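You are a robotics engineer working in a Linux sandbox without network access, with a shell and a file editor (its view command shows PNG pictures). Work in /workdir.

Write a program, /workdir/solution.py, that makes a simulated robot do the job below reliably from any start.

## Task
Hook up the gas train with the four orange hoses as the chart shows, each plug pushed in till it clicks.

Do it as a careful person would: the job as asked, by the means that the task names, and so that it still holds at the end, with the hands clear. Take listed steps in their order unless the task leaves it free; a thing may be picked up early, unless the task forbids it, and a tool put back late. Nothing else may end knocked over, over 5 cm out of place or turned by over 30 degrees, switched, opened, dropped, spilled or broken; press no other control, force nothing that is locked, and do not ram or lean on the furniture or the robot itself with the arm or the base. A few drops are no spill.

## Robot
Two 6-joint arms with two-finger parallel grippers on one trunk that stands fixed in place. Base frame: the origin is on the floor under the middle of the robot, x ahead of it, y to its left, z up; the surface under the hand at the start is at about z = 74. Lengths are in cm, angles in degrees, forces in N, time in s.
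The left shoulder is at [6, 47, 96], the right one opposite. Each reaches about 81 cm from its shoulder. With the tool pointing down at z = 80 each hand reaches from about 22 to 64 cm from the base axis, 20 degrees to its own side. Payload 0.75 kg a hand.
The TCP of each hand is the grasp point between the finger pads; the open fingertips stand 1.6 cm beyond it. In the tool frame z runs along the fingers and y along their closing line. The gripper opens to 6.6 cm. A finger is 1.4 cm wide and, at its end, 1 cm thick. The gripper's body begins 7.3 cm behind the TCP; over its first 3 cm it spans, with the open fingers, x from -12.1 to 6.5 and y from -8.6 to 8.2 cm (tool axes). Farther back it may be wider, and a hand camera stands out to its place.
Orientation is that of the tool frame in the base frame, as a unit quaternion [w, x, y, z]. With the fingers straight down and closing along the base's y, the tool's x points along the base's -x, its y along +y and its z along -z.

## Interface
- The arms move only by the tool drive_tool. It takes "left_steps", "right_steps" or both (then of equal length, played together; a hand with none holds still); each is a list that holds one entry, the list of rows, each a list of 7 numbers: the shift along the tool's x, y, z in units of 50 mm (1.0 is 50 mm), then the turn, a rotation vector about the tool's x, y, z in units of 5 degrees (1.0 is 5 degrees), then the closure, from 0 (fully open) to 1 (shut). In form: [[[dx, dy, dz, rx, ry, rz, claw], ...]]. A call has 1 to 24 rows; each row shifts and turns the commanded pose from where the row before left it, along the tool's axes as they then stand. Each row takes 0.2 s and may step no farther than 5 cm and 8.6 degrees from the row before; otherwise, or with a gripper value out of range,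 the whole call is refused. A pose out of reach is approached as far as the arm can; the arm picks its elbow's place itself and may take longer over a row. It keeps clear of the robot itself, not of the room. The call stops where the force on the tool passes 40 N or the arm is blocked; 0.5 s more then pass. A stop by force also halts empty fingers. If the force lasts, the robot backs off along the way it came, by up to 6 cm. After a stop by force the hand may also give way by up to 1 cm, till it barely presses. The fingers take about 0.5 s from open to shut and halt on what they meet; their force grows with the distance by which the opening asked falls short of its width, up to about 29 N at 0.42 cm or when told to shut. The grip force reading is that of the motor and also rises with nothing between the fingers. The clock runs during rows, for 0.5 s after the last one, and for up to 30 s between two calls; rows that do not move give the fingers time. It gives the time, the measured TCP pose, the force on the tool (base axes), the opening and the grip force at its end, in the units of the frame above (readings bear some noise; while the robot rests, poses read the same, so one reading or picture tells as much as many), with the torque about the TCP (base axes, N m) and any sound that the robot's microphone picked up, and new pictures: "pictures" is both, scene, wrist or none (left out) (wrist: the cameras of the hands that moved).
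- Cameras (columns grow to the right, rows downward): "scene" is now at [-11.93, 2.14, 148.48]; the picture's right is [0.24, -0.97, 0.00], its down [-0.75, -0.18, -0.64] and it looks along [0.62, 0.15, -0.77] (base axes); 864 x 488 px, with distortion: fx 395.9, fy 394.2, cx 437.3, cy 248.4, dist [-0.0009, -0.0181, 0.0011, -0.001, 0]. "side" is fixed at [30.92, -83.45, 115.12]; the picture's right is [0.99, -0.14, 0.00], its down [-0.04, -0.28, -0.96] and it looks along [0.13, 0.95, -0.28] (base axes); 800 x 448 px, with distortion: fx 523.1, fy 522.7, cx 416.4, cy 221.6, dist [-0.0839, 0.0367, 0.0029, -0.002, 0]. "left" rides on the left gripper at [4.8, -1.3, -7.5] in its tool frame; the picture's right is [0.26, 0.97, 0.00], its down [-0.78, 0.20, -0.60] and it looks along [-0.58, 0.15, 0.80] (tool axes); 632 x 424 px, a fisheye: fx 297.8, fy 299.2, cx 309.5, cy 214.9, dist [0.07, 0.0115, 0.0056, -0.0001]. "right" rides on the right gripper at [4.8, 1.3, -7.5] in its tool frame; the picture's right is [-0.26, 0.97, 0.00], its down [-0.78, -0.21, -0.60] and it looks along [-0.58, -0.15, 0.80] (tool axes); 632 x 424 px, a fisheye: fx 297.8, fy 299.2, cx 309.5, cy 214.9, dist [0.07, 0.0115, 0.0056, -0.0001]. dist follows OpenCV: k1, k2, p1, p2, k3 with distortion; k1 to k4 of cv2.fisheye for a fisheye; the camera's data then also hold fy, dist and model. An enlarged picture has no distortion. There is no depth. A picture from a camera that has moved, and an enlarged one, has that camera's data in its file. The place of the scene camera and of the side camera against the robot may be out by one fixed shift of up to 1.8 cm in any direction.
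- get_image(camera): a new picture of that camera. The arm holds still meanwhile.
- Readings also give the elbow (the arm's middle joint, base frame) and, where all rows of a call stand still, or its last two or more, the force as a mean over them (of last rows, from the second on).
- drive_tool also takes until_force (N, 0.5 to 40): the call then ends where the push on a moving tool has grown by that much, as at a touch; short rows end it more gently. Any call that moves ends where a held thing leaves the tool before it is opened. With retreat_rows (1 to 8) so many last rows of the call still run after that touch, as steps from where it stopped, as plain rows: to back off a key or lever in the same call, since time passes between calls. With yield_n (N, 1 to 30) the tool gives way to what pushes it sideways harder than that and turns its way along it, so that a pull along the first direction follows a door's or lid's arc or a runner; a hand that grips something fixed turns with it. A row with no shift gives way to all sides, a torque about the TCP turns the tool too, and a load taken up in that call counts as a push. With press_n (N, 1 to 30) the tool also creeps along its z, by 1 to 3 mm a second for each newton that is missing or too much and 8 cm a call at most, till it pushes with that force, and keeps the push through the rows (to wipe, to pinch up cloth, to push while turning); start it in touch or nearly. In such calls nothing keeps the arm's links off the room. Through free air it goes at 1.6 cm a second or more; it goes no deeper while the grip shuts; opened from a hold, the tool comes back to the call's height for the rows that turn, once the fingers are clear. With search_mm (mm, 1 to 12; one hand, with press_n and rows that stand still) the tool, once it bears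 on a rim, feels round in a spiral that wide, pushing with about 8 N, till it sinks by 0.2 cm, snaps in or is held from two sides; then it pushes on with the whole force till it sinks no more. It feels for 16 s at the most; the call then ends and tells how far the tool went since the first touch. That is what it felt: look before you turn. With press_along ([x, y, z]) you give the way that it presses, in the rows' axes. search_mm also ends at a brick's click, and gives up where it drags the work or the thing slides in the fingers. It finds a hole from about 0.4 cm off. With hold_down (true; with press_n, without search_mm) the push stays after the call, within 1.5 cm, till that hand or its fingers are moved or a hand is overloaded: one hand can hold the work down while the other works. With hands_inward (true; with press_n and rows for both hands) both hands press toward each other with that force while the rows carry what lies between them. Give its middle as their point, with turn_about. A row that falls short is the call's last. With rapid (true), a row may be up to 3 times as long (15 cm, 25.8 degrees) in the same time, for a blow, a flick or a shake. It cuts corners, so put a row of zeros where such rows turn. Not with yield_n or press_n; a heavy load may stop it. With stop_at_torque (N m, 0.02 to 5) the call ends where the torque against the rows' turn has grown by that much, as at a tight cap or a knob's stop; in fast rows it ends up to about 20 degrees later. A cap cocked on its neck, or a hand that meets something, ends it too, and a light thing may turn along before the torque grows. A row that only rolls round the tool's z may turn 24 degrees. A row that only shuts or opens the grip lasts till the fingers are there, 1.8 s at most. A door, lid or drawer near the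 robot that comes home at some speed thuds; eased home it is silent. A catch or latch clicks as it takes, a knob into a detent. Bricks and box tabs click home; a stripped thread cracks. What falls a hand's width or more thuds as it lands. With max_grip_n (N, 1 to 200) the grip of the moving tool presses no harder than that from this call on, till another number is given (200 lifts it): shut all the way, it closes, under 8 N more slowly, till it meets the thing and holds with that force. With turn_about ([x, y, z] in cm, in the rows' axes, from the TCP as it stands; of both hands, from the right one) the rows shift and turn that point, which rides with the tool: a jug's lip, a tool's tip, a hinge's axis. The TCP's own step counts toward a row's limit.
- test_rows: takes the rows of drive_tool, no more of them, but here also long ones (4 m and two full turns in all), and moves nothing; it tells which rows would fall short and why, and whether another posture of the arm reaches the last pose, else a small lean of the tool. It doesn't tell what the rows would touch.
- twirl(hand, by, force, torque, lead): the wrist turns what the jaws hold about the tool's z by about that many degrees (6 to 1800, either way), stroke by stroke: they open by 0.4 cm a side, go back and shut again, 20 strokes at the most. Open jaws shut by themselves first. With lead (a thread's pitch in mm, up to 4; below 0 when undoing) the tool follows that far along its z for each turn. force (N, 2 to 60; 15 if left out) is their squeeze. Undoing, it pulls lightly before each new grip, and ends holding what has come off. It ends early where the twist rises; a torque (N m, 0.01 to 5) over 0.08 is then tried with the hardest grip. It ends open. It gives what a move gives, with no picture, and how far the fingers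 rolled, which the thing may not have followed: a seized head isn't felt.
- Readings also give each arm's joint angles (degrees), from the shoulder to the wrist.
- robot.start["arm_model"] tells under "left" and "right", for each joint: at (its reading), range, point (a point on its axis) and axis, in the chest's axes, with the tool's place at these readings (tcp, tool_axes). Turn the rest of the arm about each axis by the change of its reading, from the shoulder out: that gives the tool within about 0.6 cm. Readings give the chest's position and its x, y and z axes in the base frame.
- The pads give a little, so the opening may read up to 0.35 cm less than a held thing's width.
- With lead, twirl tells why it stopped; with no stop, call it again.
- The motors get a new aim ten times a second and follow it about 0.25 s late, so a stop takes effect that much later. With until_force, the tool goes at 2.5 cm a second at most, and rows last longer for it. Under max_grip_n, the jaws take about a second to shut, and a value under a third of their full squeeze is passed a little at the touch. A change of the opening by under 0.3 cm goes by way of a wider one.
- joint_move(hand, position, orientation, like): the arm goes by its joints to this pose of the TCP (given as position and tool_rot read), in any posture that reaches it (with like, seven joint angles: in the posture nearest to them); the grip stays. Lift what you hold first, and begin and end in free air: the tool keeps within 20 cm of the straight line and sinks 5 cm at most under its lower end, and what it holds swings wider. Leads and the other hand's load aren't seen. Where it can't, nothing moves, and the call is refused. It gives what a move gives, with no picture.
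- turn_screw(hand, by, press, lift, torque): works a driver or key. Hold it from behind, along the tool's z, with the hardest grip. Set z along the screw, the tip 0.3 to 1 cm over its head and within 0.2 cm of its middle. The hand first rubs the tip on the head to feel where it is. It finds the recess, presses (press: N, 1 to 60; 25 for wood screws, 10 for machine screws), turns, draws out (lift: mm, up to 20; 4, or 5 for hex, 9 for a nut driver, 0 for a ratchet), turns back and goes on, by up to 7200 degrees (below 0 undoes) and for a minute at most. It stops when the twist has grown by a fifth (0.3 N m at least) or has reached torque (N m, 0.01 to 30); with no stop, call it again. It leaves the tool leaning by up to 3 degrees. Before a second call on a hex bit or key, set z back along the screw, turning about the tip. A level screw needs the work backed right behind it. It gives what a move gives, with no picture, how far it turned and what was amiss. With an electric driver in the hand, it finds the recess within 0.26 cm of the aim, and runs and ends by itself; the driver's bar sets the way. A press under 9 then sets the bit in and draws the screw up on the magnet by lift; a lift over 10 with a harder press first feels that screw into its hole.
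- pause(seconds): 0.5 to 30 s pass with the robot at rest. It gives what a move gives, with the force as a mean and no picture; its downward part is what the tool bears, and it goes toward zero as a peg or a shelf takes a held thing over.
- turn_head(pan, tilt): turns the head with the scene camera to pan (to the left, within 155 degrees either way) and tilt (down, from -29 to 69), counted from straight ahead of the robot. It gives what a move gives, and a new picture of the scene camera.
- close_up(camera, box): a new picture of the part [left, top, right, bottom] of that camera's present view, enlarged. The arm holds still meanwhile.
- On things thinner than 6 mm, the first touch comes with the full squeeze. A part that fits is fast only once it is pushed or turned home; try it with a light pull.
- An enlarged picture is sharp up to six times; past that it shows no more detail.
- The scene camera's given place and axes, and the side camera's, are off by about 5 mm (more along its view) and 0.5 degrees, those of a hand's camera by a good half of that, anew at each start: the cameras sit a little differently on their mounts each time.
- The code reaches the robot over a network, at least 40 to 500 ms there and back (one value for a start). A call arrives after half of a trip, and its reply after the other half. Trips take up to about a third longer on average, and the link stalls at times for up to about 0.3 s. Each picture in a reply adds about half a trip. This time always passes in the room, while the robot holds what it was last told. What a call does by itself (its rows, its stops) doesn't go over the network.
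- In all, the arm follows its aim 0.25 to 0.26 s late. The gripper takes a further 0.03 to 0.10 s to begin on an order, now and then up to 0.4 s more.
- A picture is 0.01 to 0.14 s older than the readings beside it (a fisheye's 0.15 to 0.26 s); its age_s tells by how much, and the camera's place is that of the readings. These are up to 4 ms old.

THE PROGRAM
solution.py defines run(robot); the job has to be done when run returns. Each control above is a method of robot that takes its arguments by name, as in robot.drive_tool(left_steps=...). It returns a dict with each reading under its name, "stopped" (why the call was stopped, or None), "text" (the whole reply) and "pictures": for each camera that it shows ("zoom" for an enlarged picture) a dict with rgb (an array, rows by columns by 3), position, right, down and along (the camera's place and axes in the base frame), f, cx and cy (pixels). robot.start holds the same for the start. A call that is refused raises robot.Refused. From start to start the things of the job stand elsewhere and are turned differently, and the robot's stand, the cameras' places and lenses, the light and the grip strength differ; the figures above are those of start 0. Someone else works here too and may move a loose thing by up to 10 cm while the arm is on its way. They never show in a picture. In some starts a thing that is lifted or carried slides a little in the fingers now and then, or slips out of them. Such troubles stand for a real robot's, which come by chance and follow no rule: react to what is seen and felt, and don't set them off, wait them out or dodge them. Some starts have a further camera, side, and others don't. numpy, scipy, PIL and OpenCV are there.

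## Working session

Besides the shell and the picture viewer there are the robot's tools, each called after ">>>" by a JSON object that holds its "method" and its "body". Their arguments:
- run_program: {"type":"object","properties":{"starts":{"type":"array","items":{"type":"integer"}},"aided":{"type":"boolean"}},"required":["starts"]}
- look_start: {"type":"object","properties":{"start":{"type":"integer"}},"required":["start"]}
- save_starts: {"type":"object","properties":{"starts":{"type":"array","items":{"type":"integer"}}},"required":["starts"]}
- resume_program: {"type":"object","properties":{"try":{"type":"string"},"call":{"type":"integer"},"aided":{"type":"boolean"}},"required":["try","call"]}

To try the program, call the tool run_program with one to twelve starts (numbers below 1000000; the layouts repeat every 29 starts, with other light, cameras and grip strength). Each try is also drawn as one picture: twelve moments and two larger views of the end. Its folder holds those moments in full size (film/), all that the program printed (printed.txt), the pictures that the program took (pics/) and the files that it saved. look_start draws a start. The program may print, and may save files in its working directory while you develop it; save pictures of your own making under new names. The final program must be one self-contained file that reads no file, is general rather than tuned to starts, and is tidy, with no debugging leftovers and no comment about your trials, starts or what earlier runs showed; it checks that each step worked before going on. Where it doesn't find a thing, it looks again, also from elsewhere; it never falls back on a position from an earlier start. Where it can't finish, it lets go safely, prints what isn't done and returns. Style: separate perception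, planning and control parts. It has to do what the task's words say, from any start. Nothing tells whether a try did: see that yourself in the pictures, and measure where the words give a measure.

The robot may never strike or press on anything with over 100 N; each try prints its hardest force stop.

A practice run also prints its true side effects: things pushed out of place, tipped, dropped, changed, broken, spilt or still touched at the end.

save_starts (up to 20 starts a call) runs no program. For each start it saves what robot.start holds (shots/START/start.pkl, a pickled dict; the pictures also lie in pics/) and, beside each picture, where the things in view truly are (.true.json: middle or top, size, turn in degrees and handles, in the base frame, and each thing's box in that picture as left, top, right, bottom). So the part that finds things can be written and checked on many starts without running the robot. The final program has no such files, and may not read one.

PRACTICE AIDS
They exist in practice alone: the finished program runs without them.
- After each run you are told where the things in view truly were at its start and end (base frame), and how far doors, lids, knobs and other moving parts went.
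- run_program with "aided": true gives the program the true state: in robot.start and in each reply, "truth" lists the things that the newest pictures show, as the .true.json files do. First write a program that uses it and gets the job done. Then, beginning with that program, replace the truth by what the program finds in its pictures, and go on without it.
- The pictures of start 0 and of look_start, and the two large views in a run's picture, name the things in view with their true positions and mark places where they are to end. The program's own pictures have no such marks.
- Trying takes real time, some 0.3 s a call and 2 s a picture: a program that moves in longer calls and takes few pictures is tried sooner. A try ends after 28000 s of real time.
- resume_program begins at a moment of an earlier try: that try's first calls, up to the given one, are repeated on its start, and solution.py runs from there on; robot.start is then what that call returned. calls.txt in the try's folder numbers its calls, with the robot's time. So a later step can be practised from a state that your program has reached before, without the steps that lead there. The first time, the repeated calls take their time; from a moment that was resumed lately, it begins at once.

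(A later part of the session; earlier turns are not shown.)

```bash
cd /workdir; cat src/30_fit.py src/40_plan.py
```

```text
# ----------------------------------------------------------------------------
# Perception: fitting the outline of a plug or a port to a close picture
# ----------------------------------------------------------------------------
DARK, PLAIN, FAINT = 0.3, -0.12, -0.05


def ring(radius, level, angles):
    level = np.broadcast_to(level, np.shape(angles))
    return np.stack([radius * np.cos(angles), radius * np.sin(angles), level], -1)


def flanks(eye, radius, low, high):
    """The two sides of a cylinder that show against the background, for eyes in its frame."""
    angles = np.arctan2(eye[:, 1:2], eye[:, :1]) + half_turn(eye, radius) * [-1, 1]
    return np.stack([ring(radius, low, angles), ring(radius, high, angles)], 2)


def half_turn(eye, radius):
    return np.arccos(np.clip(radius / np.hypot(eye[:, :1], eye[:, 1:2]), 0, 1))


def rim(eye, radius, level, near, pieces=4):
    """The near or the far arc of a circle, as chords."""
    facing, half = np.arctan2(eye[:, 1:2], eye[:, :1]), half_turn(eye, radius)
    middle, half = (facing, half) if near else (facing + np.pi, np.pi - half)
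    grow = 1 + (np.pi / pieces) ** 2 / 12
    points = ring(radius * grow, level, middle + half * np.linspace(-1, 1, pieces + 1))
    return np.stack([points[:, :-1], points[:, 1:]], 2)


def end_rim(eye, radius, level, outward, pieces=4):
    """The arc of a cylinder's end that shows against the background."""
    hidden = (eye[:, 2] - level) * outward < 0
    return np.where(hidden[:, None, None, None], rim(eye, radius, level, True, pieces),
                    rim(eye, radius, level, False, pieces))


def shared(total, shown):
    return total * shown / (shown.sum(1, keepdims=True) + 1e-6)


def plug_outline(eye):
    """A plug's edges in its own frame, as groups of (ends, weight, a level inside, rounding,
    the step in brightness of a clear edge: above 0 if it is dark inside, below 0 if either way)."""
    angles = np.arange(7) * np.pi / 3
    facing = eye @ ring(1.0, 0.0, angles[:6] + np.pi / 6).T > HEX_R * np.sqrt(0.75)
    long = np.stack([ring(HEX_R, level, angles[:6]) for level in (0.15 - HEX_END, HEX_END - 0.15)], 1)
    fronts, backs = (np.stack([ring(HEX_END_R, level, angles[:6]), ring(HEX_END_R, level, angles[1:])], 1)
                     for level in (HEX_END, -HEX_END))
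    before = np.roll(facing, 1, axis=1)
    ridges = 1.0 * (facing & before)
    front_rim, back_rim = 1.0 * (facing != (eye[:, 2:] > HEX_END)), 1.0 * (facing != (eye[:, 2:] < -HEX_END))
    return [(long[None], 1.0 * (facing != before), 0.0, 0.0, DARK),
            (long[None], shared(0.6, ridges), 0.0, 0.0, FAINT),
            (fronts[None], shared(1.4, front_rim), 0.0, 0.0, DARK),
            (backs[None], shared(1.1, back_rim), 0.0, 0.0, DARK),
            (flanks(eye, NOSE_R, HEX_END + 0.25, NOSE_END - 0.2), 0.8, 0.0, 0.0, PLAIN),
            (end_rim(eye, NOSE_END_R, NOSE_END, 1, 3), 0.15, 0.0, 0.0, PLAIN),
            (flanks(eye, FERRULE_R, FERRULE_END + 0.05, -HEX_END - 0.25), 0.25, 0.0, 0.0, PLAIN)]


def port_outline(eye):
    """The same for a port, whose frame has z upward from the middle of its top."""
    return [(flanks(eye, PORT_R, 0.2 - PORT_H, -0.15), 1.5, -1.0, 0.0, PLAIN),
            (rim(eye, PORT_R - PORT_ROUND, -PORT_ROUND, False, 6), 0.3, -1.0, PORT_ROUND, PLAIN),
            (rim(eye, PORT_R - PORT_ROUND, PORT_ROUND - PORT_H, True, 6), 0.25, -1.0, PORT_ROUND, PLAIN),
            (rim(eye, HOLE_R, 0.0, True), 0.3, 0.0, 0.0, DARK),
            (rim(eye, HOLE_R, 0.0, False), 0.3, 0.0, 0.0, DARK)]


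class OutlineFitter:
    """Moves a model about till its outline lies on the picture's edges."""

    def __init__(self, view):
        self.view = view
        self.log = np.log(view.rgb.astype(np.float32) + 20.0)
        self.smooth = blurred(view.rgb, 2.0)
        self.levels = {}
        self.random = np.random.default_rng(0)

    def level(self, reach):
        """The picture, blurred to suit samples that lie so many pixels off an edge."""
        if reach not in self.levels:
            self.levels[reach] = blurred(self.log, 0.5 * reach)
        return self.levels[reach]

    def pixels(self, points, axes, local):
        """Where places given in each candidate's own frame lie in the picture."""
        local = np.broadcast_to(local, (len(points), *np.shape(local)[1:]))
        world = local.reshape(len(points), -1, 3) @ np.swapaxes(axes, 1, 2) + points[:, None]
        return self.view.project(world).reshape(*local.shape[:-1], 2)

    def cover(self, mask, points, axes, local):
        """The mask's mean over these places of each candidate."""
        return sample(mask, self.pixels(points, axes, np.asarray(local, float)[None])).mean(1)

    def edges(self, outline, points, axes, count):
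        """Spots along each candidate's edges, with outward normals, weights and kinds."""
        groups = outline(np.einsum("nij,ni->nj", axes, self.view.pose.point - points))
        shapes = [(len(points), group[0].shape[1]) for group in groups]
        ends = np.concatenate([np.broadcast_to(g[0], (*s, 2, 3)) for g, s in zip(groups, shapes)], 1)
        weight, inner, rounding, kind = (
            np.concatenate([np.broadcast_to(g[k], s) for g, s in zip(groups, shapes)], 1) for k in (1, 2, 3, 4))
        a, b = np.moveaxis(self.pixels(points, axes, ends), 2, 0)
        normal = unit(b - a)[..., ::-1] * [-1, 1]
        inner = self.pixels(points, axes, inner[..., None] * UP)
        normal *= np.sign(np.sum(((a + b) / 2 - inner) * normal, -1, keepdims=True))
        outward = normal * (rounding * self.view.scale_at(points)[:, None])[..., None]
        spots = (a + outward)[:, :, None] + ((np.arange(count) + 0.5) / count)[:, None] * (b - a)[:, :, None]
        return spots, normal[:, :, None], weight, kind

    def change(self, spots, normal, kind, reach):
        """How much the picture changes across each edge, from 0 to 1."""
        image = self.level(reach)
        inside = np.all((spots > 1) & (spots < self.view.size - 2), -1, keepdims=True)
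        step = ((sample(image, spots + reach * normal) - sample(image, spots - reach * normal)) * inside).mean(-2)
        return np.where(kind > 0, step.mean(-1), -np.sqrt((step ** 2).mean(-1))) / kind

    def contrast(self, outline, points, axes, reach, count=4):
        spots, normal, weight, kind = self.edges(outline, points, axes, count)
        change = self.change(spots, normal, kind, reach)
        return (weight * change / (np.abs(change) + 1)).sum(1) / weight.sum(1)

    def search(self, merit, guess, spread, widths, rounds=6, crowd=160):
        """Cross-entropy search about the guess. spread: three shifts and three turns in its axes;
        widths: how far off the outline the picture is sampled, stage by stage, in cm."""
        mean, covariance = np.zeros(6), np.eye(6)
        ranks = np.log(crowd / 4 + 0.5) - np.log(np.arange(1, crowd // 4 + 1))
        ranks /= ranks.sum()
        for width in widths:
            reach = max(1.5, round(width * self.view.scale_at(guess.point), 1))
            for _ in range(rounds):
                tries = self.random.multivariate_normal(mean, covariance, crowd)
                scores = merit(*candidates(guess, tries * spread), reach) - 0.002 * (tries ** 2).sum(1)
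                best = tries[np.argsort(-scores)[:len(ranks)]]
                covariance = 0.3 * covariance + 0.7 * ((best - mean).T * ranks) @ (best - mean)
                mean = ranks @ best
        points, axes = candidates(guess, mean[None] * spread)
        return Pose(points[0], axes[0], float(merit(points, axes, reach)[0]))

    def nearest_edges(self, outline, fit, reach):
        """For short pieces of the outline: where the picture has an edge beside them, and how sure."""
        spots, normal, weight, kind = (a[0] for a in self.edges(outline, fit.point[None], fit.axes[None], 24))
        spots, normal = spots.reshape(-1, 4, 6, 2), normal[:, None]
        shifts = np.arange(-reach, reach + 0.01, 0.25)
        change = self.change(spots + shifts[:, None, None, None, None] * normal, normal, kind[:, None], 1.0)
        peak = change.max(0)
        pull = np.clip(change - 0.8 * peak, 0, None) * (np.abs(shifts[:, None, None] - shifts[change.argmax(0)]) < 1.6)
        shift = (pull * shifts[:, None, None]).sum(0) / (pull.sum(0) + 1e-9)
        sure = np.clip(peak, 0, None) / (np.abs(peak) + 0.7) * (np.abs(shift) < reach - 0.6)
        return spots.mean(2) + shift[..., None] * normal[:, :, 0], normal[:, :, 0], sure * weight[:, None]

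    def polish(self, outline, fit, spread):
        """Least squares on the edges beside the outline, to a fraction of a pixel."""
        step = np.zeros(6)
        for reach in (5.0, 3.0, 2.5):
            found, normal, sure = self.nearest_edges(outline, Pose(*(a[0] for a in candidates(fit, step[None] * spread))), reach)
            for _ in range(4):
                steps = step + np.vstack([np.zeros(6), 1e-3 * np.eye(6)])
                spots = self.edges(outline, *candidates(fit, steps * spread), 4)[0]
                misses = np.sum((spots - found) * normal, -1).reshape(7, -1)
                slopes = (misses[1:] - misses[0]) / 1e-3
                weights = 4 * sure.ravel() / (1 + (misses[0] / (0.25 * reach)) ** 2)
                step -= np.linalg.solve((slopes * weights) @ slopes.T + np.eye(6), (slopes * weights) @ misses[0] + step)
        points, axes = candidates(fit, step[None] * spread)
        return Pose(points[0], axes[0], float(self.contrast(outline, points, axes, 2.0, 12)[0]))


def candidates(guess, steps):
    """Points and axes of the guess when shifted, tilted and rolled by each of these steps."""
    tilts = Rotation.from_rotvec(np.radians(steps[:, 3:] * [1, 1, 0]))
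    rolls = Rotation.from_rotvec(np.radians(steps[:, 3:] * [0, 0, 1]))
    return guess.point + steps[:, :3] @ guess.axes.T, guess.axes @ (tilts * rolls).as_matrix()


def on_axis(*levels):
    return np.outer(levels, UP)


def inside(radius, *levels):
    return np.concatenate([ring(radius, level, np.arange(6) * np.pi / 3) for level in levels])


def distinct_best(points, scores, count, apart):
    """The best few candidates that lie so far from one another."""
    scores, chosen = scores.copy(), []
    while len(chosen) < count and scores.max() > -np.inf:
        chosen.append(scores.argmax())
        scores[np.linalg.norm(points - points[chosen[-1]], axis=1) < apart] = -np.inf
    return chosen


class PlugFinder(OutlineFitter):
    """A plug is a grey hexagon at the end of an orange hose."""

    def __init__(self, view):
        super().__init__(view)
        self.orange = orangeness(self.smooth).astype(np.float32)
        top, low = self.smooth.max(-1), self.smooth.min(-1)
        self.grey = (np.clip((0.4 - (top - low) / (top + 20)) / 0.15, 0, 1) * np.clip((175 - top) / 60, 0, 1)
                     * np.clip((0.14 - greenness(self.smooth)) / 0.08, 0, 1)).astype(np.float32)

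    def colours(self, points, axes):
        hose = self.cover(self.orange, points, axes, inside(0.15, FERRULE_END - 0.35, FERRULE_END - 0.8))
        ferrule = self.cover(self.orange, points, axes, on_axis(-1.4, -1.65))
        body = self.cover(self.grey, points, axes, inside(0.55, -0.95, 0.0, 0.95))
        return (0.3 + 0.7 * hose) * (1 - 0.7 * ferrule) * body

    def merit(self, points, axes, reach):
        return self.contrast(plug_outline, points, axes, reach) + 0.25 * self.colours(points, axes)

    def refine(self, guess, doubt=1.0):
        """The plug near a guess that is good to about doubt times 2 mm and 5 degrees."""
        ray = guess.point - self.view.pose.point
        facing = frame_along(guess.axis, ray)
        roll = heading_of(facing.T @ guess.axes[:, 0])
        spread = np.array([0.35 * doubt, 0.15 * doubt, 0.15 * doubt, 4 * doubt, 5 * doubt, 12.0])
        start = Pose(guess.point, facing @ turn(UP, (roll + 30) % 60 - 30))
        widths = [width for width in (0.2, 0.1, 0.05) if width <= 0.16 * doubt + 0.02]
        return self.polish(plug_outline, self.search(self.merit, start, spread, widths), spread)

    def find(self, guess, radius):
        """The plug within the radius of the guess, or None."""
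        depth = self.view.pose.local(guess.point)[2]
        every = max(1, int(0.16 * self.view.scale_at(guess.point)))
        anchors = np.argwhere(self.orange[::every, ::every] > 0.7)[:, ::-1] * every
        ray = guess.point - self.view.pose.point
        found = []
        for farther, lean in itertools.product(np.linspace(-0.7, 0.7, 5) * min(radius, 0.4 * depth), range(-50, 51, 10)):
            frame = frame_along(turn(ray, lean) @ guess.axis, ray)
            points = self.view.at_depth(anchors, depth + farther) + (0.3 - FERRULE_END) * frame[:, 2]
            points = points[np.linalg.norm(points - guess.point, axis=1) < radius]
            if len(points):
                axes = np.repeat(frame[None], len(points), 0)
                best = np.argsort(-self.colours(points, axes))[:60]
                found.append((points[best], axes[best]))
        if not found:
            return None
        points, axes = (np.concatenate(parts) for parts in zip(*found))
        reach = max(1.5, round(0.2 * self.view.scale_at(guess.point), 1))
        scores = self.merit(points, axes, reach) + 0.25 * self.colours(points, axes)
        fits = [self.refine(Pose(points[k], axes[k] @ turn(UP, roll)), 2.0)
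                for k, roll in zip(distinct_best(points, scores, 3, 1.0), (0, 20, -20))]
        for fit in fits:
            fit.score *= self.colours(fit.point[None], fit.axes[None])[0] ** 0.5
        best = max(fits, key=lambda fit: fit.score)
        return best if best.score > 0.25 and np.linalg.norm(best.point - guess.point) < 1.3 * radius else None


class PortFinder(OutlineFitter):
    """A port is a coloured upright cylinder with a dark hole."""

    def __init__(self, view, colour):
        super().__init__(view)
        self.mask = colour_masks(self.smooth)[colour].astype(np.float32)

    def merit(self, points, axes, reach):
        body = self.cover(self.mask, points, axes, inside(0.7, -0.4, -1.1, -1.8))
        beyond = self.cover(self.mask, points, axes, on_axis(0.6, 0.9, -2.9, -3.2))
        return self.contrast(port_outline, points, axes, reach) + 0.4 * body - 0.15 * beyond

    def refine(self, guess, doubt=1.0):
        """The port near a guess that is good to about doubt times 2 mm."""
        start = Pose(guess.point, frame_along(guess.axis, guess.point - self.view.pose.point))
        spread = np.array([0.25 * doubt, 0.12 * doubt, 0.12 * doubt, 1.5 * doubt, 1.5 * doubt, 0.0])
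        widths = [width for width in (0.16, 0.08, 0.04) if width <= 0.1 * doubt]
        fit = self.polish(port_outline, self.search(self.merit, start, spread, widths), spread)
        fit.score *= self.cover(self.mask, fit.point[None], fit.axes[None], inside(0.65, -0.7, -1.5))[0]
        return fit

    def find(self, guess, radius):
        """The port within the radius of the guess, or None."""
        ray = guess.point - self.view.pose.point
        fine, coarse = np.arange(-radius, radius + 0.01, 0.2), np.linspace(-radius, radius, 7)
        points = guess.point + np.array(list(itertools.product(fine, fine, coarse))) @ frame_along(ray, UP).T
        axes = np.repeat(guess.axes[None], len(points), 0)
        scores = self.merit(points, axes, round(0.2 * self.view.scale_at(guess.point), 1))
        fits = [self.refine(Pose(points[k], guess.axes), 2.0) for k in distinct_best(points, scores, 3, 0.6)]
        best = max(fits, key=lambda fit: fit.score)
        return best if best.score > 0.25 else None


# ----------------------------------------------------------------------------
# Planning: the arms' kinematics
# ----------------------------------------------------------------------------
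UPPER_ARM, UPPER_ARM_BEND, FOREARM, HAND_LENGTH = 30.59, 11.31, 30.0, 19.97
# The six joints that move. The wrist keeps to one side of its straight posture.
JOINT_RANGES = np.array([[-175, 175], [-104, 70], [16, 178], [-175, 175], [10, 126], [-175, 175]], float)
JOINT_STIFFNESS = np.array([6.0, 6.0, 6.0, 1.0, 1.5, 1.0])  # N m per degree
X_AXIS, Y_AXIS = np.eye(3)[:2]
TOOL_ON_WRIST = turn(Y_AXIS, 90)
POINTING_DOWN = turn(Y_AXIS, 180)


def shoulder(hand):
    return np.array([6.0, 47.0 * SIDE[hand], 96.0])


def forward(hand, q):
    """The tool's pose at these joint angles."""
    sign = -SIDE[hand]
    base = turn(UP, sign * q[0])
    forearm = base @ turn(Y_AXIS, q[1] + q[2] - 90)
    wrist = shoulder(hand) + base @ turn(Y_AXIS, q[1] + UPPER_ARM_BEND) @ UP * UPPER_ARM + FOREARM * forearm[:, 0]
    axes = forearm @ Rotation.from_euler("XYX", q[3:] * [sign, 1, sign], degrees=True).as_matrix() @ TOOL_ON_WRIST
    return Pose(wrist + HAND_LENGTH * axes[:, 2], axes)


def inverse(hand, pose):
    """The joint angles for a pose of the tool; beyond reach, those of the stretched arm."""
    sign = -SIDE[hand]
    wrist = pose.along(-HAND_LENGTH) - shoulder(hand)
    span = np.linalg.norm(wrist)
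    rise = np.degrees(np.arcsin(wrist[2] / span))
    upper, lower = (np.degrees(np.arccos(np.clip((a * a + span ** 2 - b * b) / (2 * a * span), -1, 1)))
                    for a, b in ((UPPER_ARM, FOREARM), (FOREARM, UPPER_ARM)))
    lift, pitch = 90 - rise - upper - UPPER_ARM_BEND, lower - rise
    m = (turn(UP, heading_of(wrist)) @ turn(Y_AXIS, pitch)).T @ pose.axes @ TOOL_ON_WRIST.T
    roll, bend, twist = np.degrees([np.arctan2(m[1, 0], -m[2, 0]), np.arccos(np.clip(m[0, 0], -1, 1)),
                                    np.arctan2(m[0, 1], m[0, 2])])
    return np.array([sign * heading_of(wrist), lift, pitch + 90 - lift, sign * roll, bend, sign * twist])


def joint_room(hand, poses):
    """The least that any joint has left of its range in these poses."""
    q = np.array([inverse(hand, pose) for pose in poses])
    return np.minimum(q - JOINT_RANGES[:, 0], JOINT_RANGES[:, 1] - q).min()


def jacobian(hand, q):
    """How far the TCP moves for a degree of each joint."""
    here = forward(hand, q).point
    return np.array([forward(hand, q + step).point - here for step in 0.01 * np.eye(6)]).T / 0.01


def joint_path(hand, start, goal, count=12):
    a, b = inverse(hand, start), inverse(hand, goal)
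    return [forward(hand, a + share * (b - a)) for share in np.linspace(0, 1, count + 1)[1:-1]] + [goal]


# ----------------------------------------------------------------------------
# Planning: what is in the way
# ----------------------------------------------------------------------------
FULL_OPENING, FINGERTIP = 6.6, 1.6


def finger_points(opening):
    """The fingers are wedges."""
    return np.array([(side * min(0.7 + 0.28 * back, 2.5), hand * (opening / 2 + thick * min(0.1 + 0.47 * back, 2.6)),
                      FINGERTIP - back)
                     for back in (0.0, 1.0, 2.0, 3.2, 4.3, 5.4, 7.0, 8.5)
                     for side in (-1, 0, 1) for hand in (-1, 1) for thick in (0, 1)])


BODY_POINTS = np.array([*itertools.product((-1.8, 1.8), np.linspace(-7.8, 7.8, 9), (-7.0, -9.7)),
                        *itertools.product((4.0, 6.3), (-2.2, 2.2), (-7.0, -9.0)),
                        *itertools.product((-7.5, -12.1), (-2.2, 2.2), (-8.9, -13.2)),
                        *itertools.product((-3.0, 3.0), (-3.0, 3.0), (-14.0, -18.0, -22.0))])


def hanging_hose(start, outward, rise, length):
    """The centre line and the plug of a hose that leaves a fixed place so many degrees above level."""
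    angles = np.radians(np.linspace(0.5, 75, 150))
    places = -FERRULE_END * np.array([np.sin(angles), np.cos(angles)])
    tips, line, count = angles, [places], int(length / 0.25)
    for _ in range(count):
        angles = angles + places[0] / HOSE_BEND ** 2 * length / count
        places = places + np.array([np.sin(angles), np.cos(angles)]) * length / count
        line.append(places)
    k = np.argmax(angles > np.radians(90 + rise))
    plane = np.array([-heading_vector(outward), UP])
    line = np.array(line)[::-1, :, k] @ plane
    nose = -np.array([np.sin(tips[k]), np.cos(tips[k])]) @ plane
    return line - line[0] + start, Pose(start - line[0], frame_along(nose, heading_vector(outward)))


class Rack:
    """The row of ports, and the plugs that sit in them."""

    def __init__(self, ports):
        self.ports = ports
        self.plugged = set()

    @property
    def frame(self):
        """At the first port's foot: x away from the robot, y to the left."""
        left = unit((self.ports[0] - self.ports[-1]) * [1, 1, 0])
        return Pose(self.ports[0] * [1, 1, 0], np.stack([np.cross(left, UP), left, UP], -1))

    @property
    def x(self):
        return self.ports[:, 0].mean()

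    def clearance(self, points):
        """How far the nearest of the points is from the rack, its hoses and the robot's stand."""
        x, y, z = self.frame.local(points).T
        gaps = [np.maximum(points[:, 0] - STAND_FRONT, z - STAND_Z),
                np.max([np.abs(x) - BASE_HALF_DEPTH, y - BASE_OVERHANG, -y - PORT_OFFSETS[-1] - BASE_OVERHANG,
                        z - BASE_Z], 0)]
        posts = [(offset, 0.0, PORT_R, PORT_Z + 7.0 * (k in self.plugged)) for k, offset in enumerate(PORT_OFFSETS)]
        for offset, before, radius, top in (*VESSELS, *posts):
            gaps.append(np.maximum(np.hypot(x + before, y + offset) - radius, z - top))
        return np.min(gaps)

    def room(self, pose, opening):
        return self.clearance(pose.world(np.concatenate([finger_points(opening), BODY_POINTS])))


def shortfall(value, wanted):
    return max(0.0, wanted - value)


def parked(hand):
    return Pose([28.0, 43.0 * SIDE[hand], 104.0], POINTING_DOWN)


def route(hand, rack, start, goal, opening, hoses=()):
    """A path between two poses that keeps off the rack, the bench and hoses in the air."""
    outline = np.concatenate([finger_points(opening)[::5], BODY_POINTS])

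    def aside(pose, back, height):
        x, y, z = pose.point
        return Pose([min(x, rack.x - back), y, max(z, height)], pose.axes)

    def cost(pose):
        points = pose.world(outline)
        return (shortfall(rack.clearance(points), 3.0) ** 2 + shortfall(points[:, 2].min(), BENCH_Z + 4.0) ** 2
                + 0.5 * shortfall(distances(points, hoses).min(), 4.0) ** 2)

    choices = [[]]
    for back, height in ((12, 88), (12, 97), (21, 92), (21, 100)):
        first, last = aside(start, back, height), aside(goal, back, height)
        choices += [[first], [last], [first, last]]
    paths = []
    for between in choices:
        if not between or joint_room(hand, between) > 2:
            stops = [start, *between, goal]
            path = [pose for a, b in zip(stops, stops[1:]) for pose in joint_path(hand, a, b, 8)]
            steps = np.linalg.norm(np.diff([start.point] + [pose.point for pose in path], axis=0), axis=1)
            paths.append((steps @ (0.3 + np.array([cost(pose) for pose in path])) + len(between), path))
    return min(paths, key=lambda option: option[0])[1]


# ----------------------------------------------------------------------------
# Planning: grasps
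# ----------------------------------------------------------------------------
# A plug is taken from behind and aside, so that the hand's camera sees its nose and the port.
GRIP_ANGLE = 60.0
NOSE_IN_TOOL = turn(Y_AXIS, GRIP_ANGLE) @ UP
AHEAD_IN_TOOL = turn(Y_AXIS, GRIP_ANGLE - 90) @ UP
GRIPPED_PLUG = Pose(0.5 * NOSE_IN_TOOL + 0.65 * AHEAD_IN_TOOL, frame_along(NOSE_IN_TOOL, AHEAD_IN_TOOL))
RELEASE_OPENING, CATCH_OPENING = 2.7, 5.0
# The lifted hose hangs from a hand that is tipped so far toward its long end.
LIFT_TIP = 30.0


def gripping(plug, heading):
    """The tool's pose for taking a plug while it faces this way."""
    return Pose(plug.point, frame_along(plug.axis, heading_vector(heading))) @ GRIPPED_PLUG.inverse()


def upright_plug(port, height):
    """A plug with its nose so high over the port."""
    return Pose(port + (height + NOSE_END) * UP, POINTING_DOWN)


def pinching(spot, heading, tip, lean):
    """The tool's pose on a hose that runs on along the heading: tipped toward that end, leaning aside."""
    axes = turn(UP, heading) @ turn(X_AXIS, lean) @ turn(Y_AXIS, -tip) @ POINTING_DOWN
    return Pose(spot, axes).backed(FINGERTIP - HOSE_R)


def cheapest(options):
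    """What the option of least cost holds, cost first; None if there is no option."""
    return min(options, key=lambda option: option[0], default=None)


def port_heading(hand, rack, port, wanted):
    """The cost of plugging this port with this hand, and the way to face for it."""
    options = []
    for heading in range(-45, 46, 5):
        seated, over = (gripping(upright_plug(rack.ports[port], height), heading) for height in (-1.2, 4.5))
        joints = joint_room(hand, [seated, over, over.backed(4.0), seated.backed(7.0)])
        room = rack.room(seated.shifted(1.5 * UP), RELEASE_OPENING)
        if joints > 5 and room > 0.2:
            options.append((abs(heading - wanted) / 20 + shortfall(joints, 25) / 6 + 4 * shortfall(room, 1.0), heading))
    return cheapest(options)


def catch_heading(hand, rack, plug, hose_heading, wanted):
    """The cost of taking a hanging plug with this hand, and the way to face for it."""
    options = []
    for heading in range(-70, 71, 5):
        pose = gripping(plug, heading)
        path = [pose.backed(distance) for distance in (0.0, 4.0, 11.0)]
        joints = joint_room(hand, path)
        room = min(rack.room(p, CATCH_OPENING) for p in path)
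        low = pose.world(BODY_POINTS)[:, 2].min() - BENCH_Z
        if joints > 4 and room > 0.3 and low > 1.0 and abs(wrap(hose_heading - heading)) < 135:
            options.append((abs(heading - wanted) / 20 + shortfall(joints, 25) / 6 + shortfall(room, 3.0), heading))
    return cheapest(options)


class Pinch:
    """Where and how a hand takes a hose from the bench."""

    def __init__(self, hand, hose, index, tip, lean, opening):
        self.hand, self.hose, self.tip, self.lean, self.opening = hand, hose, tip, lean, opening
        self.piece, self.spot = hose.line[max(index - 4, 0):index + 5], hose.line[index]
        self.long_end = HOSE_LENGTH - TRACE_STEP * index
        self.heading = heading_of(hose.line[index + 2] - hose.line[index - 2])

    def pose(self, shift=0.0):
        return pinching(self.spot + shift, self.heading, self.tip, self.lean)

    def lookout(self):
        """From here the hand's camera sees the spot and the plug beside it."""
        return self.pose().backed(9.5).shifted(0.5 * (self.hose.line[0] - self.spot))


def plan_pinch(hand, rack, hoses):
    """The cost of the best pinch that this hand can make, and that pinch."""
    options = []
    for whole in hoses:
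        others = [hose.line for hose in hoses if hose is not whole]
        plugs = [plug.world(inside(0.5, -1.5, 0.0, 1.2, 2.0)) for hose in hoses for plug in hose.plugs]
        others = np.concatenate(others + plugs)
        for hose, distance in itertools.product(whole.from_each_end(), np.arange(2.5, 9.6, 1.0)):
            index = int(distance / TRACE_STEP)
            if index + 5 > len(hose.line):
                continue
            free = distances(hose.line[index - 1:index + 2], others).min() - HOSE_R
            opening = np.clip(2 * (free - 0.8), 1.9, 2.8)
            base = (4 * shortfall(0.25, whole.covered) + 3 * (len(whole.plugs) < 2)
                    + 3 * shortfall(free, 2.0) ** 2 + 0.15 * abs(distance - 4))
            for tip, lean in itertools.product((0, 15, 30), (0, -10, 10, -20, 20, -26, 26)):
                pinch = Pinch(hand, hose, index, tip, lean, opening)
                pose = pinch.pose()
                joints = joint_room(hand, [pose, pinch.lookout()])
                if joints > 4:
                    room = min(rack.clearance(pose.world(BODY_POINTS)) - 0.5,
                               rack.clearance(pose.world(finger_points(opening))) + 0.7)
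                    if room > 0:
                        options.append((base + tip / 30 + (lean / 18) ** 2 + shortfall(joints, 15) / 8
                                        + shortfall(room, 2.0) ** 2, pinch))
    return cheapest(options)


class LinkPlan:
    """How one link is begun: the hand that plugs its first port, the way it faces, and the way
    that the hose then arches from it, forward of the rack and toward the second port."""

    def __init__(self, link, hand, heading, pinch):
        self.link, self.hand, self.heading, self.pinch = link, hand, heading, pinch
        self.first, self.second = link if hand == "left" else link[::-1]
        self.arch = -SIDE[hand] * min(132.0, 125.0 - SIDE[hand] * heading)


def plan_link(rack, links, hoses):
    pinches = {hand: plan_pinch(hand, rack, hoses) for hand in HANDS}
    options = []
    for link, hand in itertools.product(links, HANDS):
        first = link[0] if hand == "left" else link[1]
        facing, pinch = port_heading(hand, rack, first, -20 * SIDE[hand]), pinches[OTHER[hand]]
        if facing and pinch and -SIDE[hand] * facing[1] > -10:
            options.append((facing[0] + pinch[0] + 0.2 * links.index(link), LinkPlan(link, hand, facing[1], pinch[1])))
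    best = cheapest(options)


def plan_handover(rack, plan):
    """The lifting hand's pose from which the far plug hangs before the other hand, and that plug."""
    place = np.array([rack.x - 14.0, 4.0 * SIDE[plan.hand], 85.0])
    line, plug = hanging_hose(np.zeros(3), plan.arch + 180, LIFT_TIP, plan.pinch.long_end)
    shift = place - plug.point
    return pinching(shift, plan.arch + 180, LIFT_TIP, 0.0), line + shift, plug.shifted(shift)
```

```bash
cd /workdir; cat src/50_control.py src/60_job.py
```

```text
# ----------------------------------------------------------------------------
# Control
# ----------------------------------------------------------------------------
class Setback(Exception):
    """A step did not work."""


class Rig:
    """The robot, its last readings and its two arms."""

    def __init__(self, robot):
        self.robot, self.reading = robot, robot.start
        self.arms = {hand: Arm(self, hand) for hand in HANDS}

    def drive(self, paths):
        """Send each arm through its poses, a row for each, all at once."""
        count = max(len(path) for path in paths.values())
        for first in range(0, count, 24):
            parts = {arm: [path[min(k, len(path) - 1)] for k in range(first, min(first + 24, count))]
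                     for arm, path in paths.items()}
            self.reading = self.robot.drive_tool(**{f"{arm.hand}_steps": [arm.rows(part)]
                                                    for arm, part in parts.items()})
            for arm, part in parts.items():
                arm.aim = arm.pose if self.reading["stopped"] else part[-1]
            if self.reading["stopped"]:
                raise Setback(self.reading["stopped"])

    def move(self, paths, speed=14.0):
        """Move the arms along their waypoints, easing in and out, at a mean speed in cm/s."""
        lengths = {arm: np.cumsum([0.0] + [max(np.linalg.norm(b.point - a.point), a.angle_to(b) / 1.75) + 1e-6
                                           for a, b in zip([arm.aim, *path], path)])
                   for arm, path in paths.items()}
        count = int(max(length[-1] for length in lengths.values()) / (0.2 * speed)) + 2
        shares = (1 - np.cos(np.pi * np.arange(1, count + 1) / count)) / 2
        eased = {}
        for arm, path in paths.items():
            stops = [arm.aim, *path, path[-1]]
            places = np.interp(shares * lengths[arm][-1], lengths[arm], np.arange(len(path) + 1))
            eased[arm] = [stops[int(k)].toward(stops[int(k) + 1], k % 1) for k in places]
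        self.drive(eased)

    def heard_click(self):
        heard = " ".join(line for line in self.reading["text"].splitlines() if line.startswith("heard"))
        return "snap" in heard or "click" in heard

    def wait(self, seconds):
        self.reading = self.robot.pause(seconds=seconds)

    def enlarged(self, camera, box):
        return View(self.robot.close_up(camera=camera, box=box)["pictures"]["zoom"])

    def overview(self, points, pan=0.0, tilt=52.0):
        """An enlarged picture from the head that shows the points."""
        self.reading = self.robot.turn_head(pan=pan, tilt=tilt)
        return self.enlarged("scene", View(self.reading["pictures"]["scene"]).box(points))


class Arm:
    """One arm: where it is, where it was sent, and its camera."""

    # Fine moves end with the big joints turning the same way each time, so that their friction
    # leaves them equally far behind.
    RUN_UP = np.array([1.0, -2.2, 1.6, 0.0, 0.0, 0.0])

    def __init__(self, rig, hand):
        self.rig, self.hand = rig, hand
        self.aim, self.opening = self.pose, min(self.width, FULL_OPENING)
        view = View(rig.reading["pictures"][hand])
        self.camera = view.placed(self.pose.inverse() @ view.pose)

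    def read(self, name):
        return self.rig.reading[f"{self.hand}_{name}"]

    @property
    def pose(self):
        return Pose(self.read("position"), Rotation.from_quat(np.roll(self.read("tool_rot"), -1)).as_matrix())

    @property
    def width(self):
        return self.read("width")

    def rows(self, poses):
        claw = 1 - self.opening / FULL_OPENING
        return [[float(v) for v in (*(a.local(b.point) / 5), *(rotation_vector(a.axes.T @ b.axes) / 5), claw)]
                for a, b in zip([self.aim, *poses], poses)]

    def move(self, *path, speed=14.0):
        self.rig.move({self: path}, speed)

    def grip(self, opening, rows=3):
        self.opening = opening
        self.rig.drive({self: [self.aim] * rows})

    def allowing_for_lag(self, goal):
        """Where to aim for the goal, if the arm trails its aim as it does now."""
        pose = self.pose
        return Pose(goal.point + self.aim.point - pose.point, self.aim.axes @ pose.axes.T @ goal.axes)

    def advance(self, goal, speed=6.0):
        """Go to the goal, with the last stretch along the fingers."""
        aim = self.allowing_for_lag(goal)
        ahead = self.aim.local(aim.point)
        run_up = [] if ahead[2] > max(1.5, 2 * np.hypot(*ahead[:2])) else [aim.backed(2.5)]
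        self.move(*run_up, aim, speed=speed)

    def turn_joints(self, *targets):
        self.rig.drive({self: [forward(self.hand, q) for q in targets]})

    def settle(self):
        """Come down on the aim after a run-up."""
        self.nudge(np.zeros(3))

    def nudge(self, shift):
        """Shift the tool a little by the three big joints, so that it can be repeated to a millimetre."""
        q = inverse(self.hand, self.aim)
        start = q.copy()
        q[:3] += np.linalg.solve(jacobian(self.hand, q)[:, :3], shift)
        lift = self.RUN_UP * [0, 1, 0, 0, 0, 0]
        self.turn_joints(start + lift, q + self.RUN_UP, q + self.RUN_UP, q + (self.RUN_UP + lift) / 2,
                         q + lift, q + 0.6 * lift, q + 0.3 * lift, q)

    def sink(self, distance):
        """Go down by the shoulder alone."""
        q = inverse(self.hand, self.aim)
        step = np.array([0, -distance / jacobian(self.hand, q)[2, 1], 0, 0, 0, 0])
        count = int(abs(distance) / 0.25) + 1
        self.turn_joints(*(q + step * k / count for k in range(1, count + 1)))

    def push(self, newtons):
        """Press down so much harder, by winding up each joint by its share of the load."""
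        q = inverse(self.hand, self.aim)
        torques = -newtons * np.degrees(jacobian(self.hand, q)[2]) / 100
        count = int(abs(newtons) / 2.0) + 1
        self.turn_joints(*(q + torques / JOINT_STIFFNESS * k / count for k in range(1, count + 1)))

    def picture(self):
        return View(self.rig.robot.get_image(camera=self.hand)["pictures"][self.hand])

    def enlarged(self, points, reach):
        return self.rig.enlarged(self.hand, self.camera.box(self.pose.local(points), reach))

    def finger_mask(self):
        """The pixels of the hand's camera that its own fingers fill."""
        mask = np.zeros(self.camera.rgb.shape[:2], np.uint8)
        points = finger_points(self.width)
        for finger in (points[points[:, 1] > 0], points[points[:, 1] < 0]):
            cv2.fillConvexPoly(mask, cv2.convexHull(self.camera.project(finger).astype(np.int32)), 255)
        return cv2.dilate(mask, np.ones((15, 15), np.uint8))

    def reset(self, pose):
        """Go to a pose by the joints, whatever a stop has made of the aim."""
        q = inverse(self.hand, pose)
        self.rig.reading = self.rig.robot.joint_move(
            hand=self.hand, position=pose.point.tolist(), like=np.insert(q, 2, 0.0).tolist(),
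            orientation=np.roll(Rotation.from_matrix(pose.axes).as_quat(), 1).tolist())
        self.aim = pose


# ----------------------------------------------------------------------------
# The job
# ----------------------------------------------------------------------------
def port_name(port):
    return "the {1} port of the {0}".format(*PORTS[port])


class Job:
    """The steps of the work, each checked before the next."""

    def __init__(self, robot):
        self.rig = Rig(robot)
        self.arms = self.rig.arms
        self.rack = None
        # What must be added to places that the head's camera gives.
        self.scene_shift = np.zeros(3)
        self.dangling = None

    # Looking round -----------------------------------------------------------
    def travel(self, arm, goal, speed=14.0, hoses=()):
        arm.move(*route(arm.hand, self.rack, arm.aim, goal, arm.opening, hoses), speed=speed)

    def park(self):
        paths = {}
        for hand, arm in self.arms.items():
            if np.linalg.norm(arm.aim.point - parked(hand).point) > 0.5:
                paths[arm] = (route(hand, self.rack, arm.aim, parked(hand), arm.opening) if self.rack
                              else joint_path(hand, arm.aim, parked(hand)))
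        if paths:
            self.rig.move(paths)

    def survey(self):
        """The hoses that lie on the bench; the first time also the rack."""
        self.park()
        view = self.rig.overview([(x, y, z) for x, z in ((18, BENCH_Z), (56, PORT_Z + 2)) for y in (-42, 42)])
        if self.rack is None:
            ports = find_ports(view)
            if ports is None:
                raise Setback("the rack was not found")
            self.rack = Rack(ports)
        front = self.rack.x - self.scene_shift[0] - BASE_HALF_DEPTH
        hoses = BenchMap(view, (12, -52), (front + 1, 52)).find_hoses()
        return [hose.shifted(self.scene_shift) for hose in hoses]

    # Taking a hose from the bench ---------------------------------------------
    def bench_map(self, arm, centre, reach, level):
        return BenchMap(arm.picture(), centre - reach, centre + reach, level, arm.finger_mask())

    def pinch_hose(self, pinch, hoses):
        arm = self.arms[pinch.hand]
        arm.opening = pinch.opening
        self.travel(arm, pinch.lookout().backed(2.5))
        arm.move(pinch.lookout(), speed=6.0)
        plug = pinch.hose.plugs[0]
        shift, plugs = self.bench_map(arm, plug.point, 12.0, plug.point[2]).shift_from(hoses, 5.5)
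        if shift is None or distances([plug.point + shift], [p.point for p in plugs])[0] > 1.2:
            raise Setback("the hose is no longer where it lay")
        for height, reach in ((3.0, 1.2), (1.4, 0.9)):
            arm.advance(pinch.pose(shift).backed(height))
            aside = self.bench_map(arm, pinch.spot + shift, 5.0, pinch.spot[2]).snap_to_hose(pinch.piece + shift, reach)
            if aside is None:
                raise Setback("the hose is no longer where it lay")
            shift = shift + aside
        if not self.rack.plugged:
            self.scene_shift = self.scene_shift + shift
            self.rack.ports = self.rack.ports + shift
        self.touch_bench(arm, pinch.pose(shift))
        arm.grip(0.0, rows=4)
        arm.move(arm.aim.backed(4.5), speed=5.0)
        if not 0.25 < arm.width < 0.9:
            raise Setback("the fingers did not close on one hose")

    @staticmethod
    def touch_bench(arm, goal):
        """Step along the fingers till their tips go no farther."""
        for _ in range(8):
            before = arm.pose
            offset = goal.local(before.point)
            step = max(0.45, -offset[2] - 0.6)
            arm.move(arm.aim.shifted(goal.axes @ [*np.clip(-offset[:2], -0.4, 0.4), step]), speed=3.0)
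            if goal.local(arm.pose.point)[2] - offset[2] < 0.35 * step and offset[2] > -1.0:
                return
        raise Setback("the fingertips did not find the bench")

    # Taking a hanging plug ---------------------------------------------------
    @staticmethod
    def look_for_plug(arm, guess, radius):
        view = arm.enlarged([guess.along(NOSE_END), guess.along(FERRULE_END - 1.0)], radius)
        return PlugFinder(view).find(guess, radius)

    def catch_plug(self, arm, plug, heading, hoses):
        """Take a plug that hangs about there; gives its pose in the tool's frame."""
        arm.opening = CATCH_OPENING
        lookout = gripping(plug, heading).backed(10.0)
        self.travel(arm, lookout.backed(2.0), hoses=hoses)
        arm.move(lookout, speed=6.0)
        for distance, radius in ((4.0, 7.0), (0.0, 2.5)):
            plug = self.look_for_plug(arm, plug, radius)
            if plug is None:
                raise Setback("the hanging plug was not found")
            arm.advance(gripping(plug, heading).backed(distance))
        for _ in range(3):
            plug = self.look_for_plug(arm, plug, 1.5)
            if plug is None:
                raise Setback("the hanging plug was not found")
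            if np.all(np.abs(GRIPPED_PLUG.local(arm.pose.local(plug.point))) < [0.4, 0.8, 0.35]):
                break
            arm.advance(gripping(plug, heading))
        arm.grip(0.0, rows=5)
        held = self.look_for_plug(arm, arm.pose @ GRIPPED_PLUG, 1.5) if 1.1 < arm.width < 1.85 else None
        if held is None:
            raise Setback("the fingers did not close on the plug")
        return arm.pose.inverse() @ held

    def hand_over(self, plan):
        """Lift the pinched hose and pass its far plug to the other hand."""
        giver, taker = self.arms[plan.pinch.hand], self.arms[plan.hand]
        lifted, line, plug = plan_handover(self.rack, plan)
        clear = pinching(np.append(np.minimum(giver.aim.point, self.rack.x - 13)[0], [giver.aim.point[1], 86.0]),
                         plan.pinch.heading, max(plan.pinch.tip, 15), 0.0)
        giver.move(clear, *joint_path(giver.hand, clear, lifted), speed=8.0)
        held = self.catch_plug(taker, plug, plan.heading, line)
        raised = gripping(Pose([*plug.point[:2], PORT_Z + 6.0], POINTING_DOWN), plan.heading)
        line, plug = hanging_hose((raised @ GRIPPED_PLUG).along(FERRULE_END), plan.arch, 90, HOSE_LENGTH)
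        lowered = pinching(line[int(len(line) * plan.pinch.long_end / HOSE_LENGTH)], plan.arch + 180, LIFT_TIP, 0.0)
        self.rig.move({taker: [raised], giver: [lowered]}, 6.0)
        giver.grip(3.5)
        giver.move(giver.aim.backed(7.0), *joint_path(giver.hand, giver.aim.backed(7.0), parked(giver.hand)))
        return held

    # Plugging in -------------------------------------------------------------
    def sight(self, arm, port, held, mouth, radius=None):
        """The held plug in the tool's frame and the port's mouth, from one picture."""
        plug = arm.pose @ held
        view = arm.enlarged([plug.along(FERRULE_END - 0.3), mouth.along(-PORT_H)], 1.1 + (radius or 0.0))
        ports = PortFinder(view, PORTS[port][1])
        found = ports.find(mouth, radius) if radius else ports.refine(mouth)
        if found is None or found.score < 0.25:
            raise Setback(f"{port_name(port)} was not found")
        return arm.pose.inverse() @ PlugFinder(view).refine(plug), found

    def plug_in(self, arm, port, heading, held):
        """Carry the held plug to the port and push it home."""
        mouth = Pose(self.rack.ports[port], np.eye(3))
        nominal = gripping(upright_plug(mouth.point, 0.0), heading)

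        def over(height):
            axes = turn_onto(nominal.axes @ held.axis, -mouth.axis) @ nominal.axes
            return Pose(mouth.along(height) - axes @ held.along(NOSE_END), axes)

        self.travel(arm, over(3.5).shifted(-1.5 * heading_vector(heading)), speed=8.0)
        arm.move(arm.allowing_for_lag(over(2.5).shifted(-1.0 * heading_vector(heading))), speed=4.0)
        held, mouth = self.sight(arm, port, held, mouth, 2.0)
        arm.aim, goal = arm.aim, arm.allowing_for_lag(over(1.2))
        arm.move(goal, speed=4.0)
        arm.settle()
        for bias in (0.0, 0.18, -0.18, 0.0, 0.32, -0.32):
            target = np.array([*(bias * heading_vector(heading))[:2], 0.5])
            for _ in range(7):
                held, mouth = self.sight(arm, port, held, mouth)
                miss = mouth.point + target - (arm.pose @ held).along(NOSE_END)
                miss = miss + 0.5 * (mouth.axis - UP)
                if np.linalg.norm(across(miss, mouth.axis)) < 0.08 and abs(miss @ mouth.axis) < 0.3:
                    break
                arm.nudge(miss)
            hover = arm.aim
            arm.sink(0.5 - miss @ mouth.axis + 0.4)
            arm.push(2.0)
            _, mouth = self.sight(arm, port, held, mouth)
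            depth = -mouth.local((arm.pose @ held).along(NOSE_END))[2]
            if depth > 0.22:
                entered = arm.aim
                for _ in range(7):
                    arm.push(3.0)
                    if self.rig.heard_click():
                        self.rack.plugged.add(port)
                        arm.move(entered.shifted(-0.3 * UP), speed=4.0)
                        arm.grip(RELEASE_OPENING)
                        arm.move(arm.aim.backed(7.0))
                        return
            arm.move(hover.shifted(UP), speed=4.0)
            arm.move(hover)
            arm.settle()
        raise Setback(f"the plug did not go into {port_name(port)}")

    # The links ---------------------------------------------------------------
    def make_link(self, links):
        hoses = self.survey()
        plan = plan_link(self.rack, links, hoses)
        if plan is None:
            raise Setback("no hose lies within reach")
        self.pinch_hose(plan.pinch, hoses)
        held = self.hand_over(plan)
        arm = self.arms[plan.hand]
        self.plug_in(arm, plan.first, plan.heading, held)
        line, plug = hanging_hose(self.rack.ports[plan.first] + (HEX_END - FERRULE_END) * UP, plan.arch, 90, HOSE_LENGTH)
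        options = []
        for hand in HANDS:
            facing = port_heading(hand, self.rack, plan.second, 0.0)
            catching = facing and catch_heading(hand, self.rack, plug, plan.arch + 180, facing[1])
            if catching:
                options.append((facing[0] + catching[0] + 0.5 * (hand != plan.hand), hand, facing[1], catching[1]))
        _, hand, facing, catching = cheapest(options)
        if hand != plan.hand:
            self.travel(arm, parked(arm.hand), hoses=line)
        arm = self.arms[hand]
        held = self.catch_plug(arm, plug, catching, line)
        self.plug_in(arm, plan.second, facing, held)

    def work(self):
        for _ in range(4):
            links = [link for link in LINKS if not (self.rack and self.rack.plugged >= set(link))]
            try:
                self.make_link(links)
            except Setback as setback:
                print("setback:", setback)
                return
        self.park()


def run(robot):
    Job(robot).work()
```

```bash
cd /workdir; cat devlog.py dev.py mk.sh montage.py
```

```text
# ---- dev logging ----
import pickle as _pk, time as _tm
np.set_printoptions(precision=2,suppress=True,linewidth=220)
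_S={'n':0,'pic':0,'t':0,'truth':[],'rec':[],'last':None}
def _p(*a): print(f"[{_S['n']:3d} {_S['t']:5.0f}s]",*a)
class _Spy:
    def __init__(s,robot): s._r=robot; s.start=robot.start; s.Refused=robot.Refused
    def __getattr__(s,name):
        f=getattr(s._r,name)
        def g(**k):
            r=f(**k); _S['n']+=1; _S['t']=r.get('time',_S['t'])
            T=r.get('truth')
            if T and r.get('pictures'): _S['truth']=[t for t in (T['things'] if isinstance(T,dict) else T) if t['name']=='hose plug']
            if name in('drive_tool','joint_move','pause'):
                _S['last']=r
                x=[l for l in r['text'].split('\n') if not l.startswith(('left_','right_','time','chest','head')) and 'joints allow' not in l]
                hs=[h for h in HANDS if h+'_steps' in k or k.get('hand')==h]
                _p('   ',' | '.join(f"{h[0]} {np.array(r[h+'_position'])} F{np.round(r[h+'_wrist_force']).astype(int)} w{r[h+'_width']} q{np.round(r[h+'_joint angles']).astype(int)[[0,1,3,4,5,6]]}" for h in hs),x or '')
            return r
        return g
def _near(p):
    if not _S['truth']: return ''
    t=min(_S['truth'],key=lambda t:np.linalg.norm(np.array(t['centre'])-p)); return f"true {t['centre']} yaw {t['yaw']} tilt {t['tilt']}"
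def _wrapfit(cls,name):
    f=getattr(cls,name); depth=_S.setdefault('d',[0])
    def g(self,guess,*a,**k):
        depth[0]+=1; t=_tm.process_time(); r=f(self,guess,*a,**k); depth[0]-=1
        if depth[0]==0:
            _p(cls.__name__,name,'None' if r is None else f"{r.point} {r.axis} s{r.score:.2f} d{r.point-guess.point}",_near(guess.point if r is None else r.point) if cls is PlugFinder else '')
            L=_S['last']
            _S['rec'].append(dict(cls=cls.__name__,fn=name,n=_S['n'],cam=self.view.pose.point,centre=self.view.centre,guess=(guess.point,guess.axes),args=a,colour=getattr(self,'colour',None),res=r and (r.point,r.axes,float(r.score)),truth=_S['truth'],
                 tools={h:(L[h+'_position'],L[h+'_tool_rot'],L[h+'_width']) for h in HANDS}))
            _pk.dump(_S['rec'],open('rec.pkl','wb'))
        return r
    setattr(cls,name,g)
for _c in (PlugFinder,PortFinder):
    for _n in ('find','refine'): _wrapfit(_c,_n)
_pi=PortFinder.__init__
def _pinit(self,view,colour): _pi(self,view,colour); self.colour=colour
PortFinder.__init__=_pinit
def _wrap(cls,name,show=None):
    f=cls.__dict__[name]; st=isinstance(f,staticmethod); f=f.__func__ if st else f
    def g(*a,**k):
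        if show is None: _p('==',name,[x for x in a if isinstance(x,(int,float,str))])
        r=f(*a,**k)
        if show: _p(name,show(r,*a))
        return r
    setattr(cls,name,staticmethod(g) if st else g)
for _n in list(Job.__dict__):
    if _n in ('survey','pinch_hose','touch_bench','catch_plug','hand_over','plug_in','make_link','recover','lay_down','finish_link','begin_link','swing_round','locate_dangling','push_home'): _wrap(Job,_n)
_wrap(BenchMap,'shift_from',lambda r,*a:(r[0],[p.point[:2] for p in r[1]]))
_wrap(BenchMap,'snap_to_hose',lambda r,*a:r)
_wrap(BenchMap,'find_hoses',lambda r,*a:[([p.point[:2].round(1).tolist() for p in h.plugs],round(h.covered,2)) for h in r])
def _sight(r,job,arm,*a):
    held,mouth=r[:2]; P=arm.pose@held; n=P.along(NOSE_END)-mouth.point; ah=unit(across(arm.pose.axis,mouth.axis)); B=np.array([ah,np.cross(mouth.axis,ah),mouth.axis])
    return f"nose(ahead,left,up) {B@n} tilt {np.degrees(B@P.axis)[:2].round(0)} held {GRIPPED_PLUG.local(held.point)} {np.degrees(GRIPPED_PLUG.axes.T@held.axis)[:2].round(0)}"
_wrap(Job,'sight',_sight)
_pl=plan_link
def plan_link(*a):
    t=_tm.process_time(); p=_pl(*a)
    if p: _p('PLAN',p.link,p.hand,'heading',p.heading,'arch',p.arch,'pinch',p.pinch.spot,'long',p.pinch.long_end,'hd',round(p.pinch.heading),'tip',p.pinch.tip,'lean',p.pinch.lean,'open',round(p.pinch.opening,1),'cpu',round(_tm.process_time()-t,1))
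    return p
_run=run
def run(robot): _run(_Spy(robot))
import glob, json, pickle, sys, time
for _f in sorted(glob.glob('/workdir/src/*.py')): exec(compile(open(_f).read(),_f,'exec'))
np.set_printoptions(precision=2,suppress=True,linewidth=200)
from montage import montage
def load(f):
    f=f.replace('.png','').replace('.json','')
    p=json.load(open(f+'.json')); p['rgb']=cv2.imread(f+'.png')[:,:,::-1].copy(); return p
def true_plugs(s):
    T={}
    for f in glob.glob(f'/workdir/shots/{s%29}/pics/*.true.json'):
        for t in json.load(open(f))['things']:
            if t['name']=='hose plug': T[tuple(t['centre'])]=t
    return list(T.values())
def draw(view,fits,scale=1.0,gamma=0.7):
    im=(255*(view.rgb[:,:,::-1]/255.)**gamma).astype(np.uint8); im=cv2.resize(im,None,fx=scale,fy=scale,interpolation=cv2.INTER_CUBIC)
    for outline,f in fits:
        if f is None: continue
        eye=(f.axes.T@(view.pose.point-f.point))[None]
        for ends,w,_,rnd,dark in outline(eye):
            P=view.project(ends[0]@f.axes.T+f.point); w=np.broadcast_to(w,(1,len(P)))[0]
            for (a,b),k in zip(P,w):
                if k>0: cv2.line(im,tuple(np.round(((a+.5)*scale-.5)*16).astype(int)),tuple(np.round(((b+.5)*scale-.5)*16).astype(int)),(0,255,0) if dark>0 else (255,0,255),1,cv2.LINE_AA,4)
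    return im
#!/bin/sh
cd /workdir; cat src/*.py > solution.py
[ "$1" = final ] || cat devlog.py >> solution.py
[ -n "$2" ] && cat $2 >> solution.py
python3 -c "import ast;ast.parse(open('/workdir/solution.py').read())"
import sys, cv2, numpy as np
def montage(files, out, cols=2, scale=1.0, crop=None):
    ims=[]
    for f in files:
        im=cv2.imread(f) if isinstance(f,str) else f
        if crop: im=im[crop[1]:crop[3],crop[0]:crop[2]]
        im=cv2.resize(im,None,fx=scale,fy=scale,interpolation=cv2.INTER_CUBIC if scale>1 else cv2.INTER_AREA)
        if isinstance(f,str): cv2.putText(im,f[-30:],(3,14),0,0.45,(0,255,255),1)
        ims.append(im)
    h=max(i.shape[0] for i in ims); w=max(i.shape[1] for i in ims)
    rows=(len(ims)+cols-1)//cols
    M=np.zeros((rows*h,cols*w,3),np.uint8)
    for k,im in enumerate(ims):
        M[k//cols*h:k//cols*h+im.shape[0],k%cols*w:k%cols*w+im.shape[1]]=im
    cv2.imwrite(out,M)
if __name__=='__main__':
    montage(sys.argv[4:],sys.argv[1],int(sys.argv[2]),float(sys.argv[3]))
```

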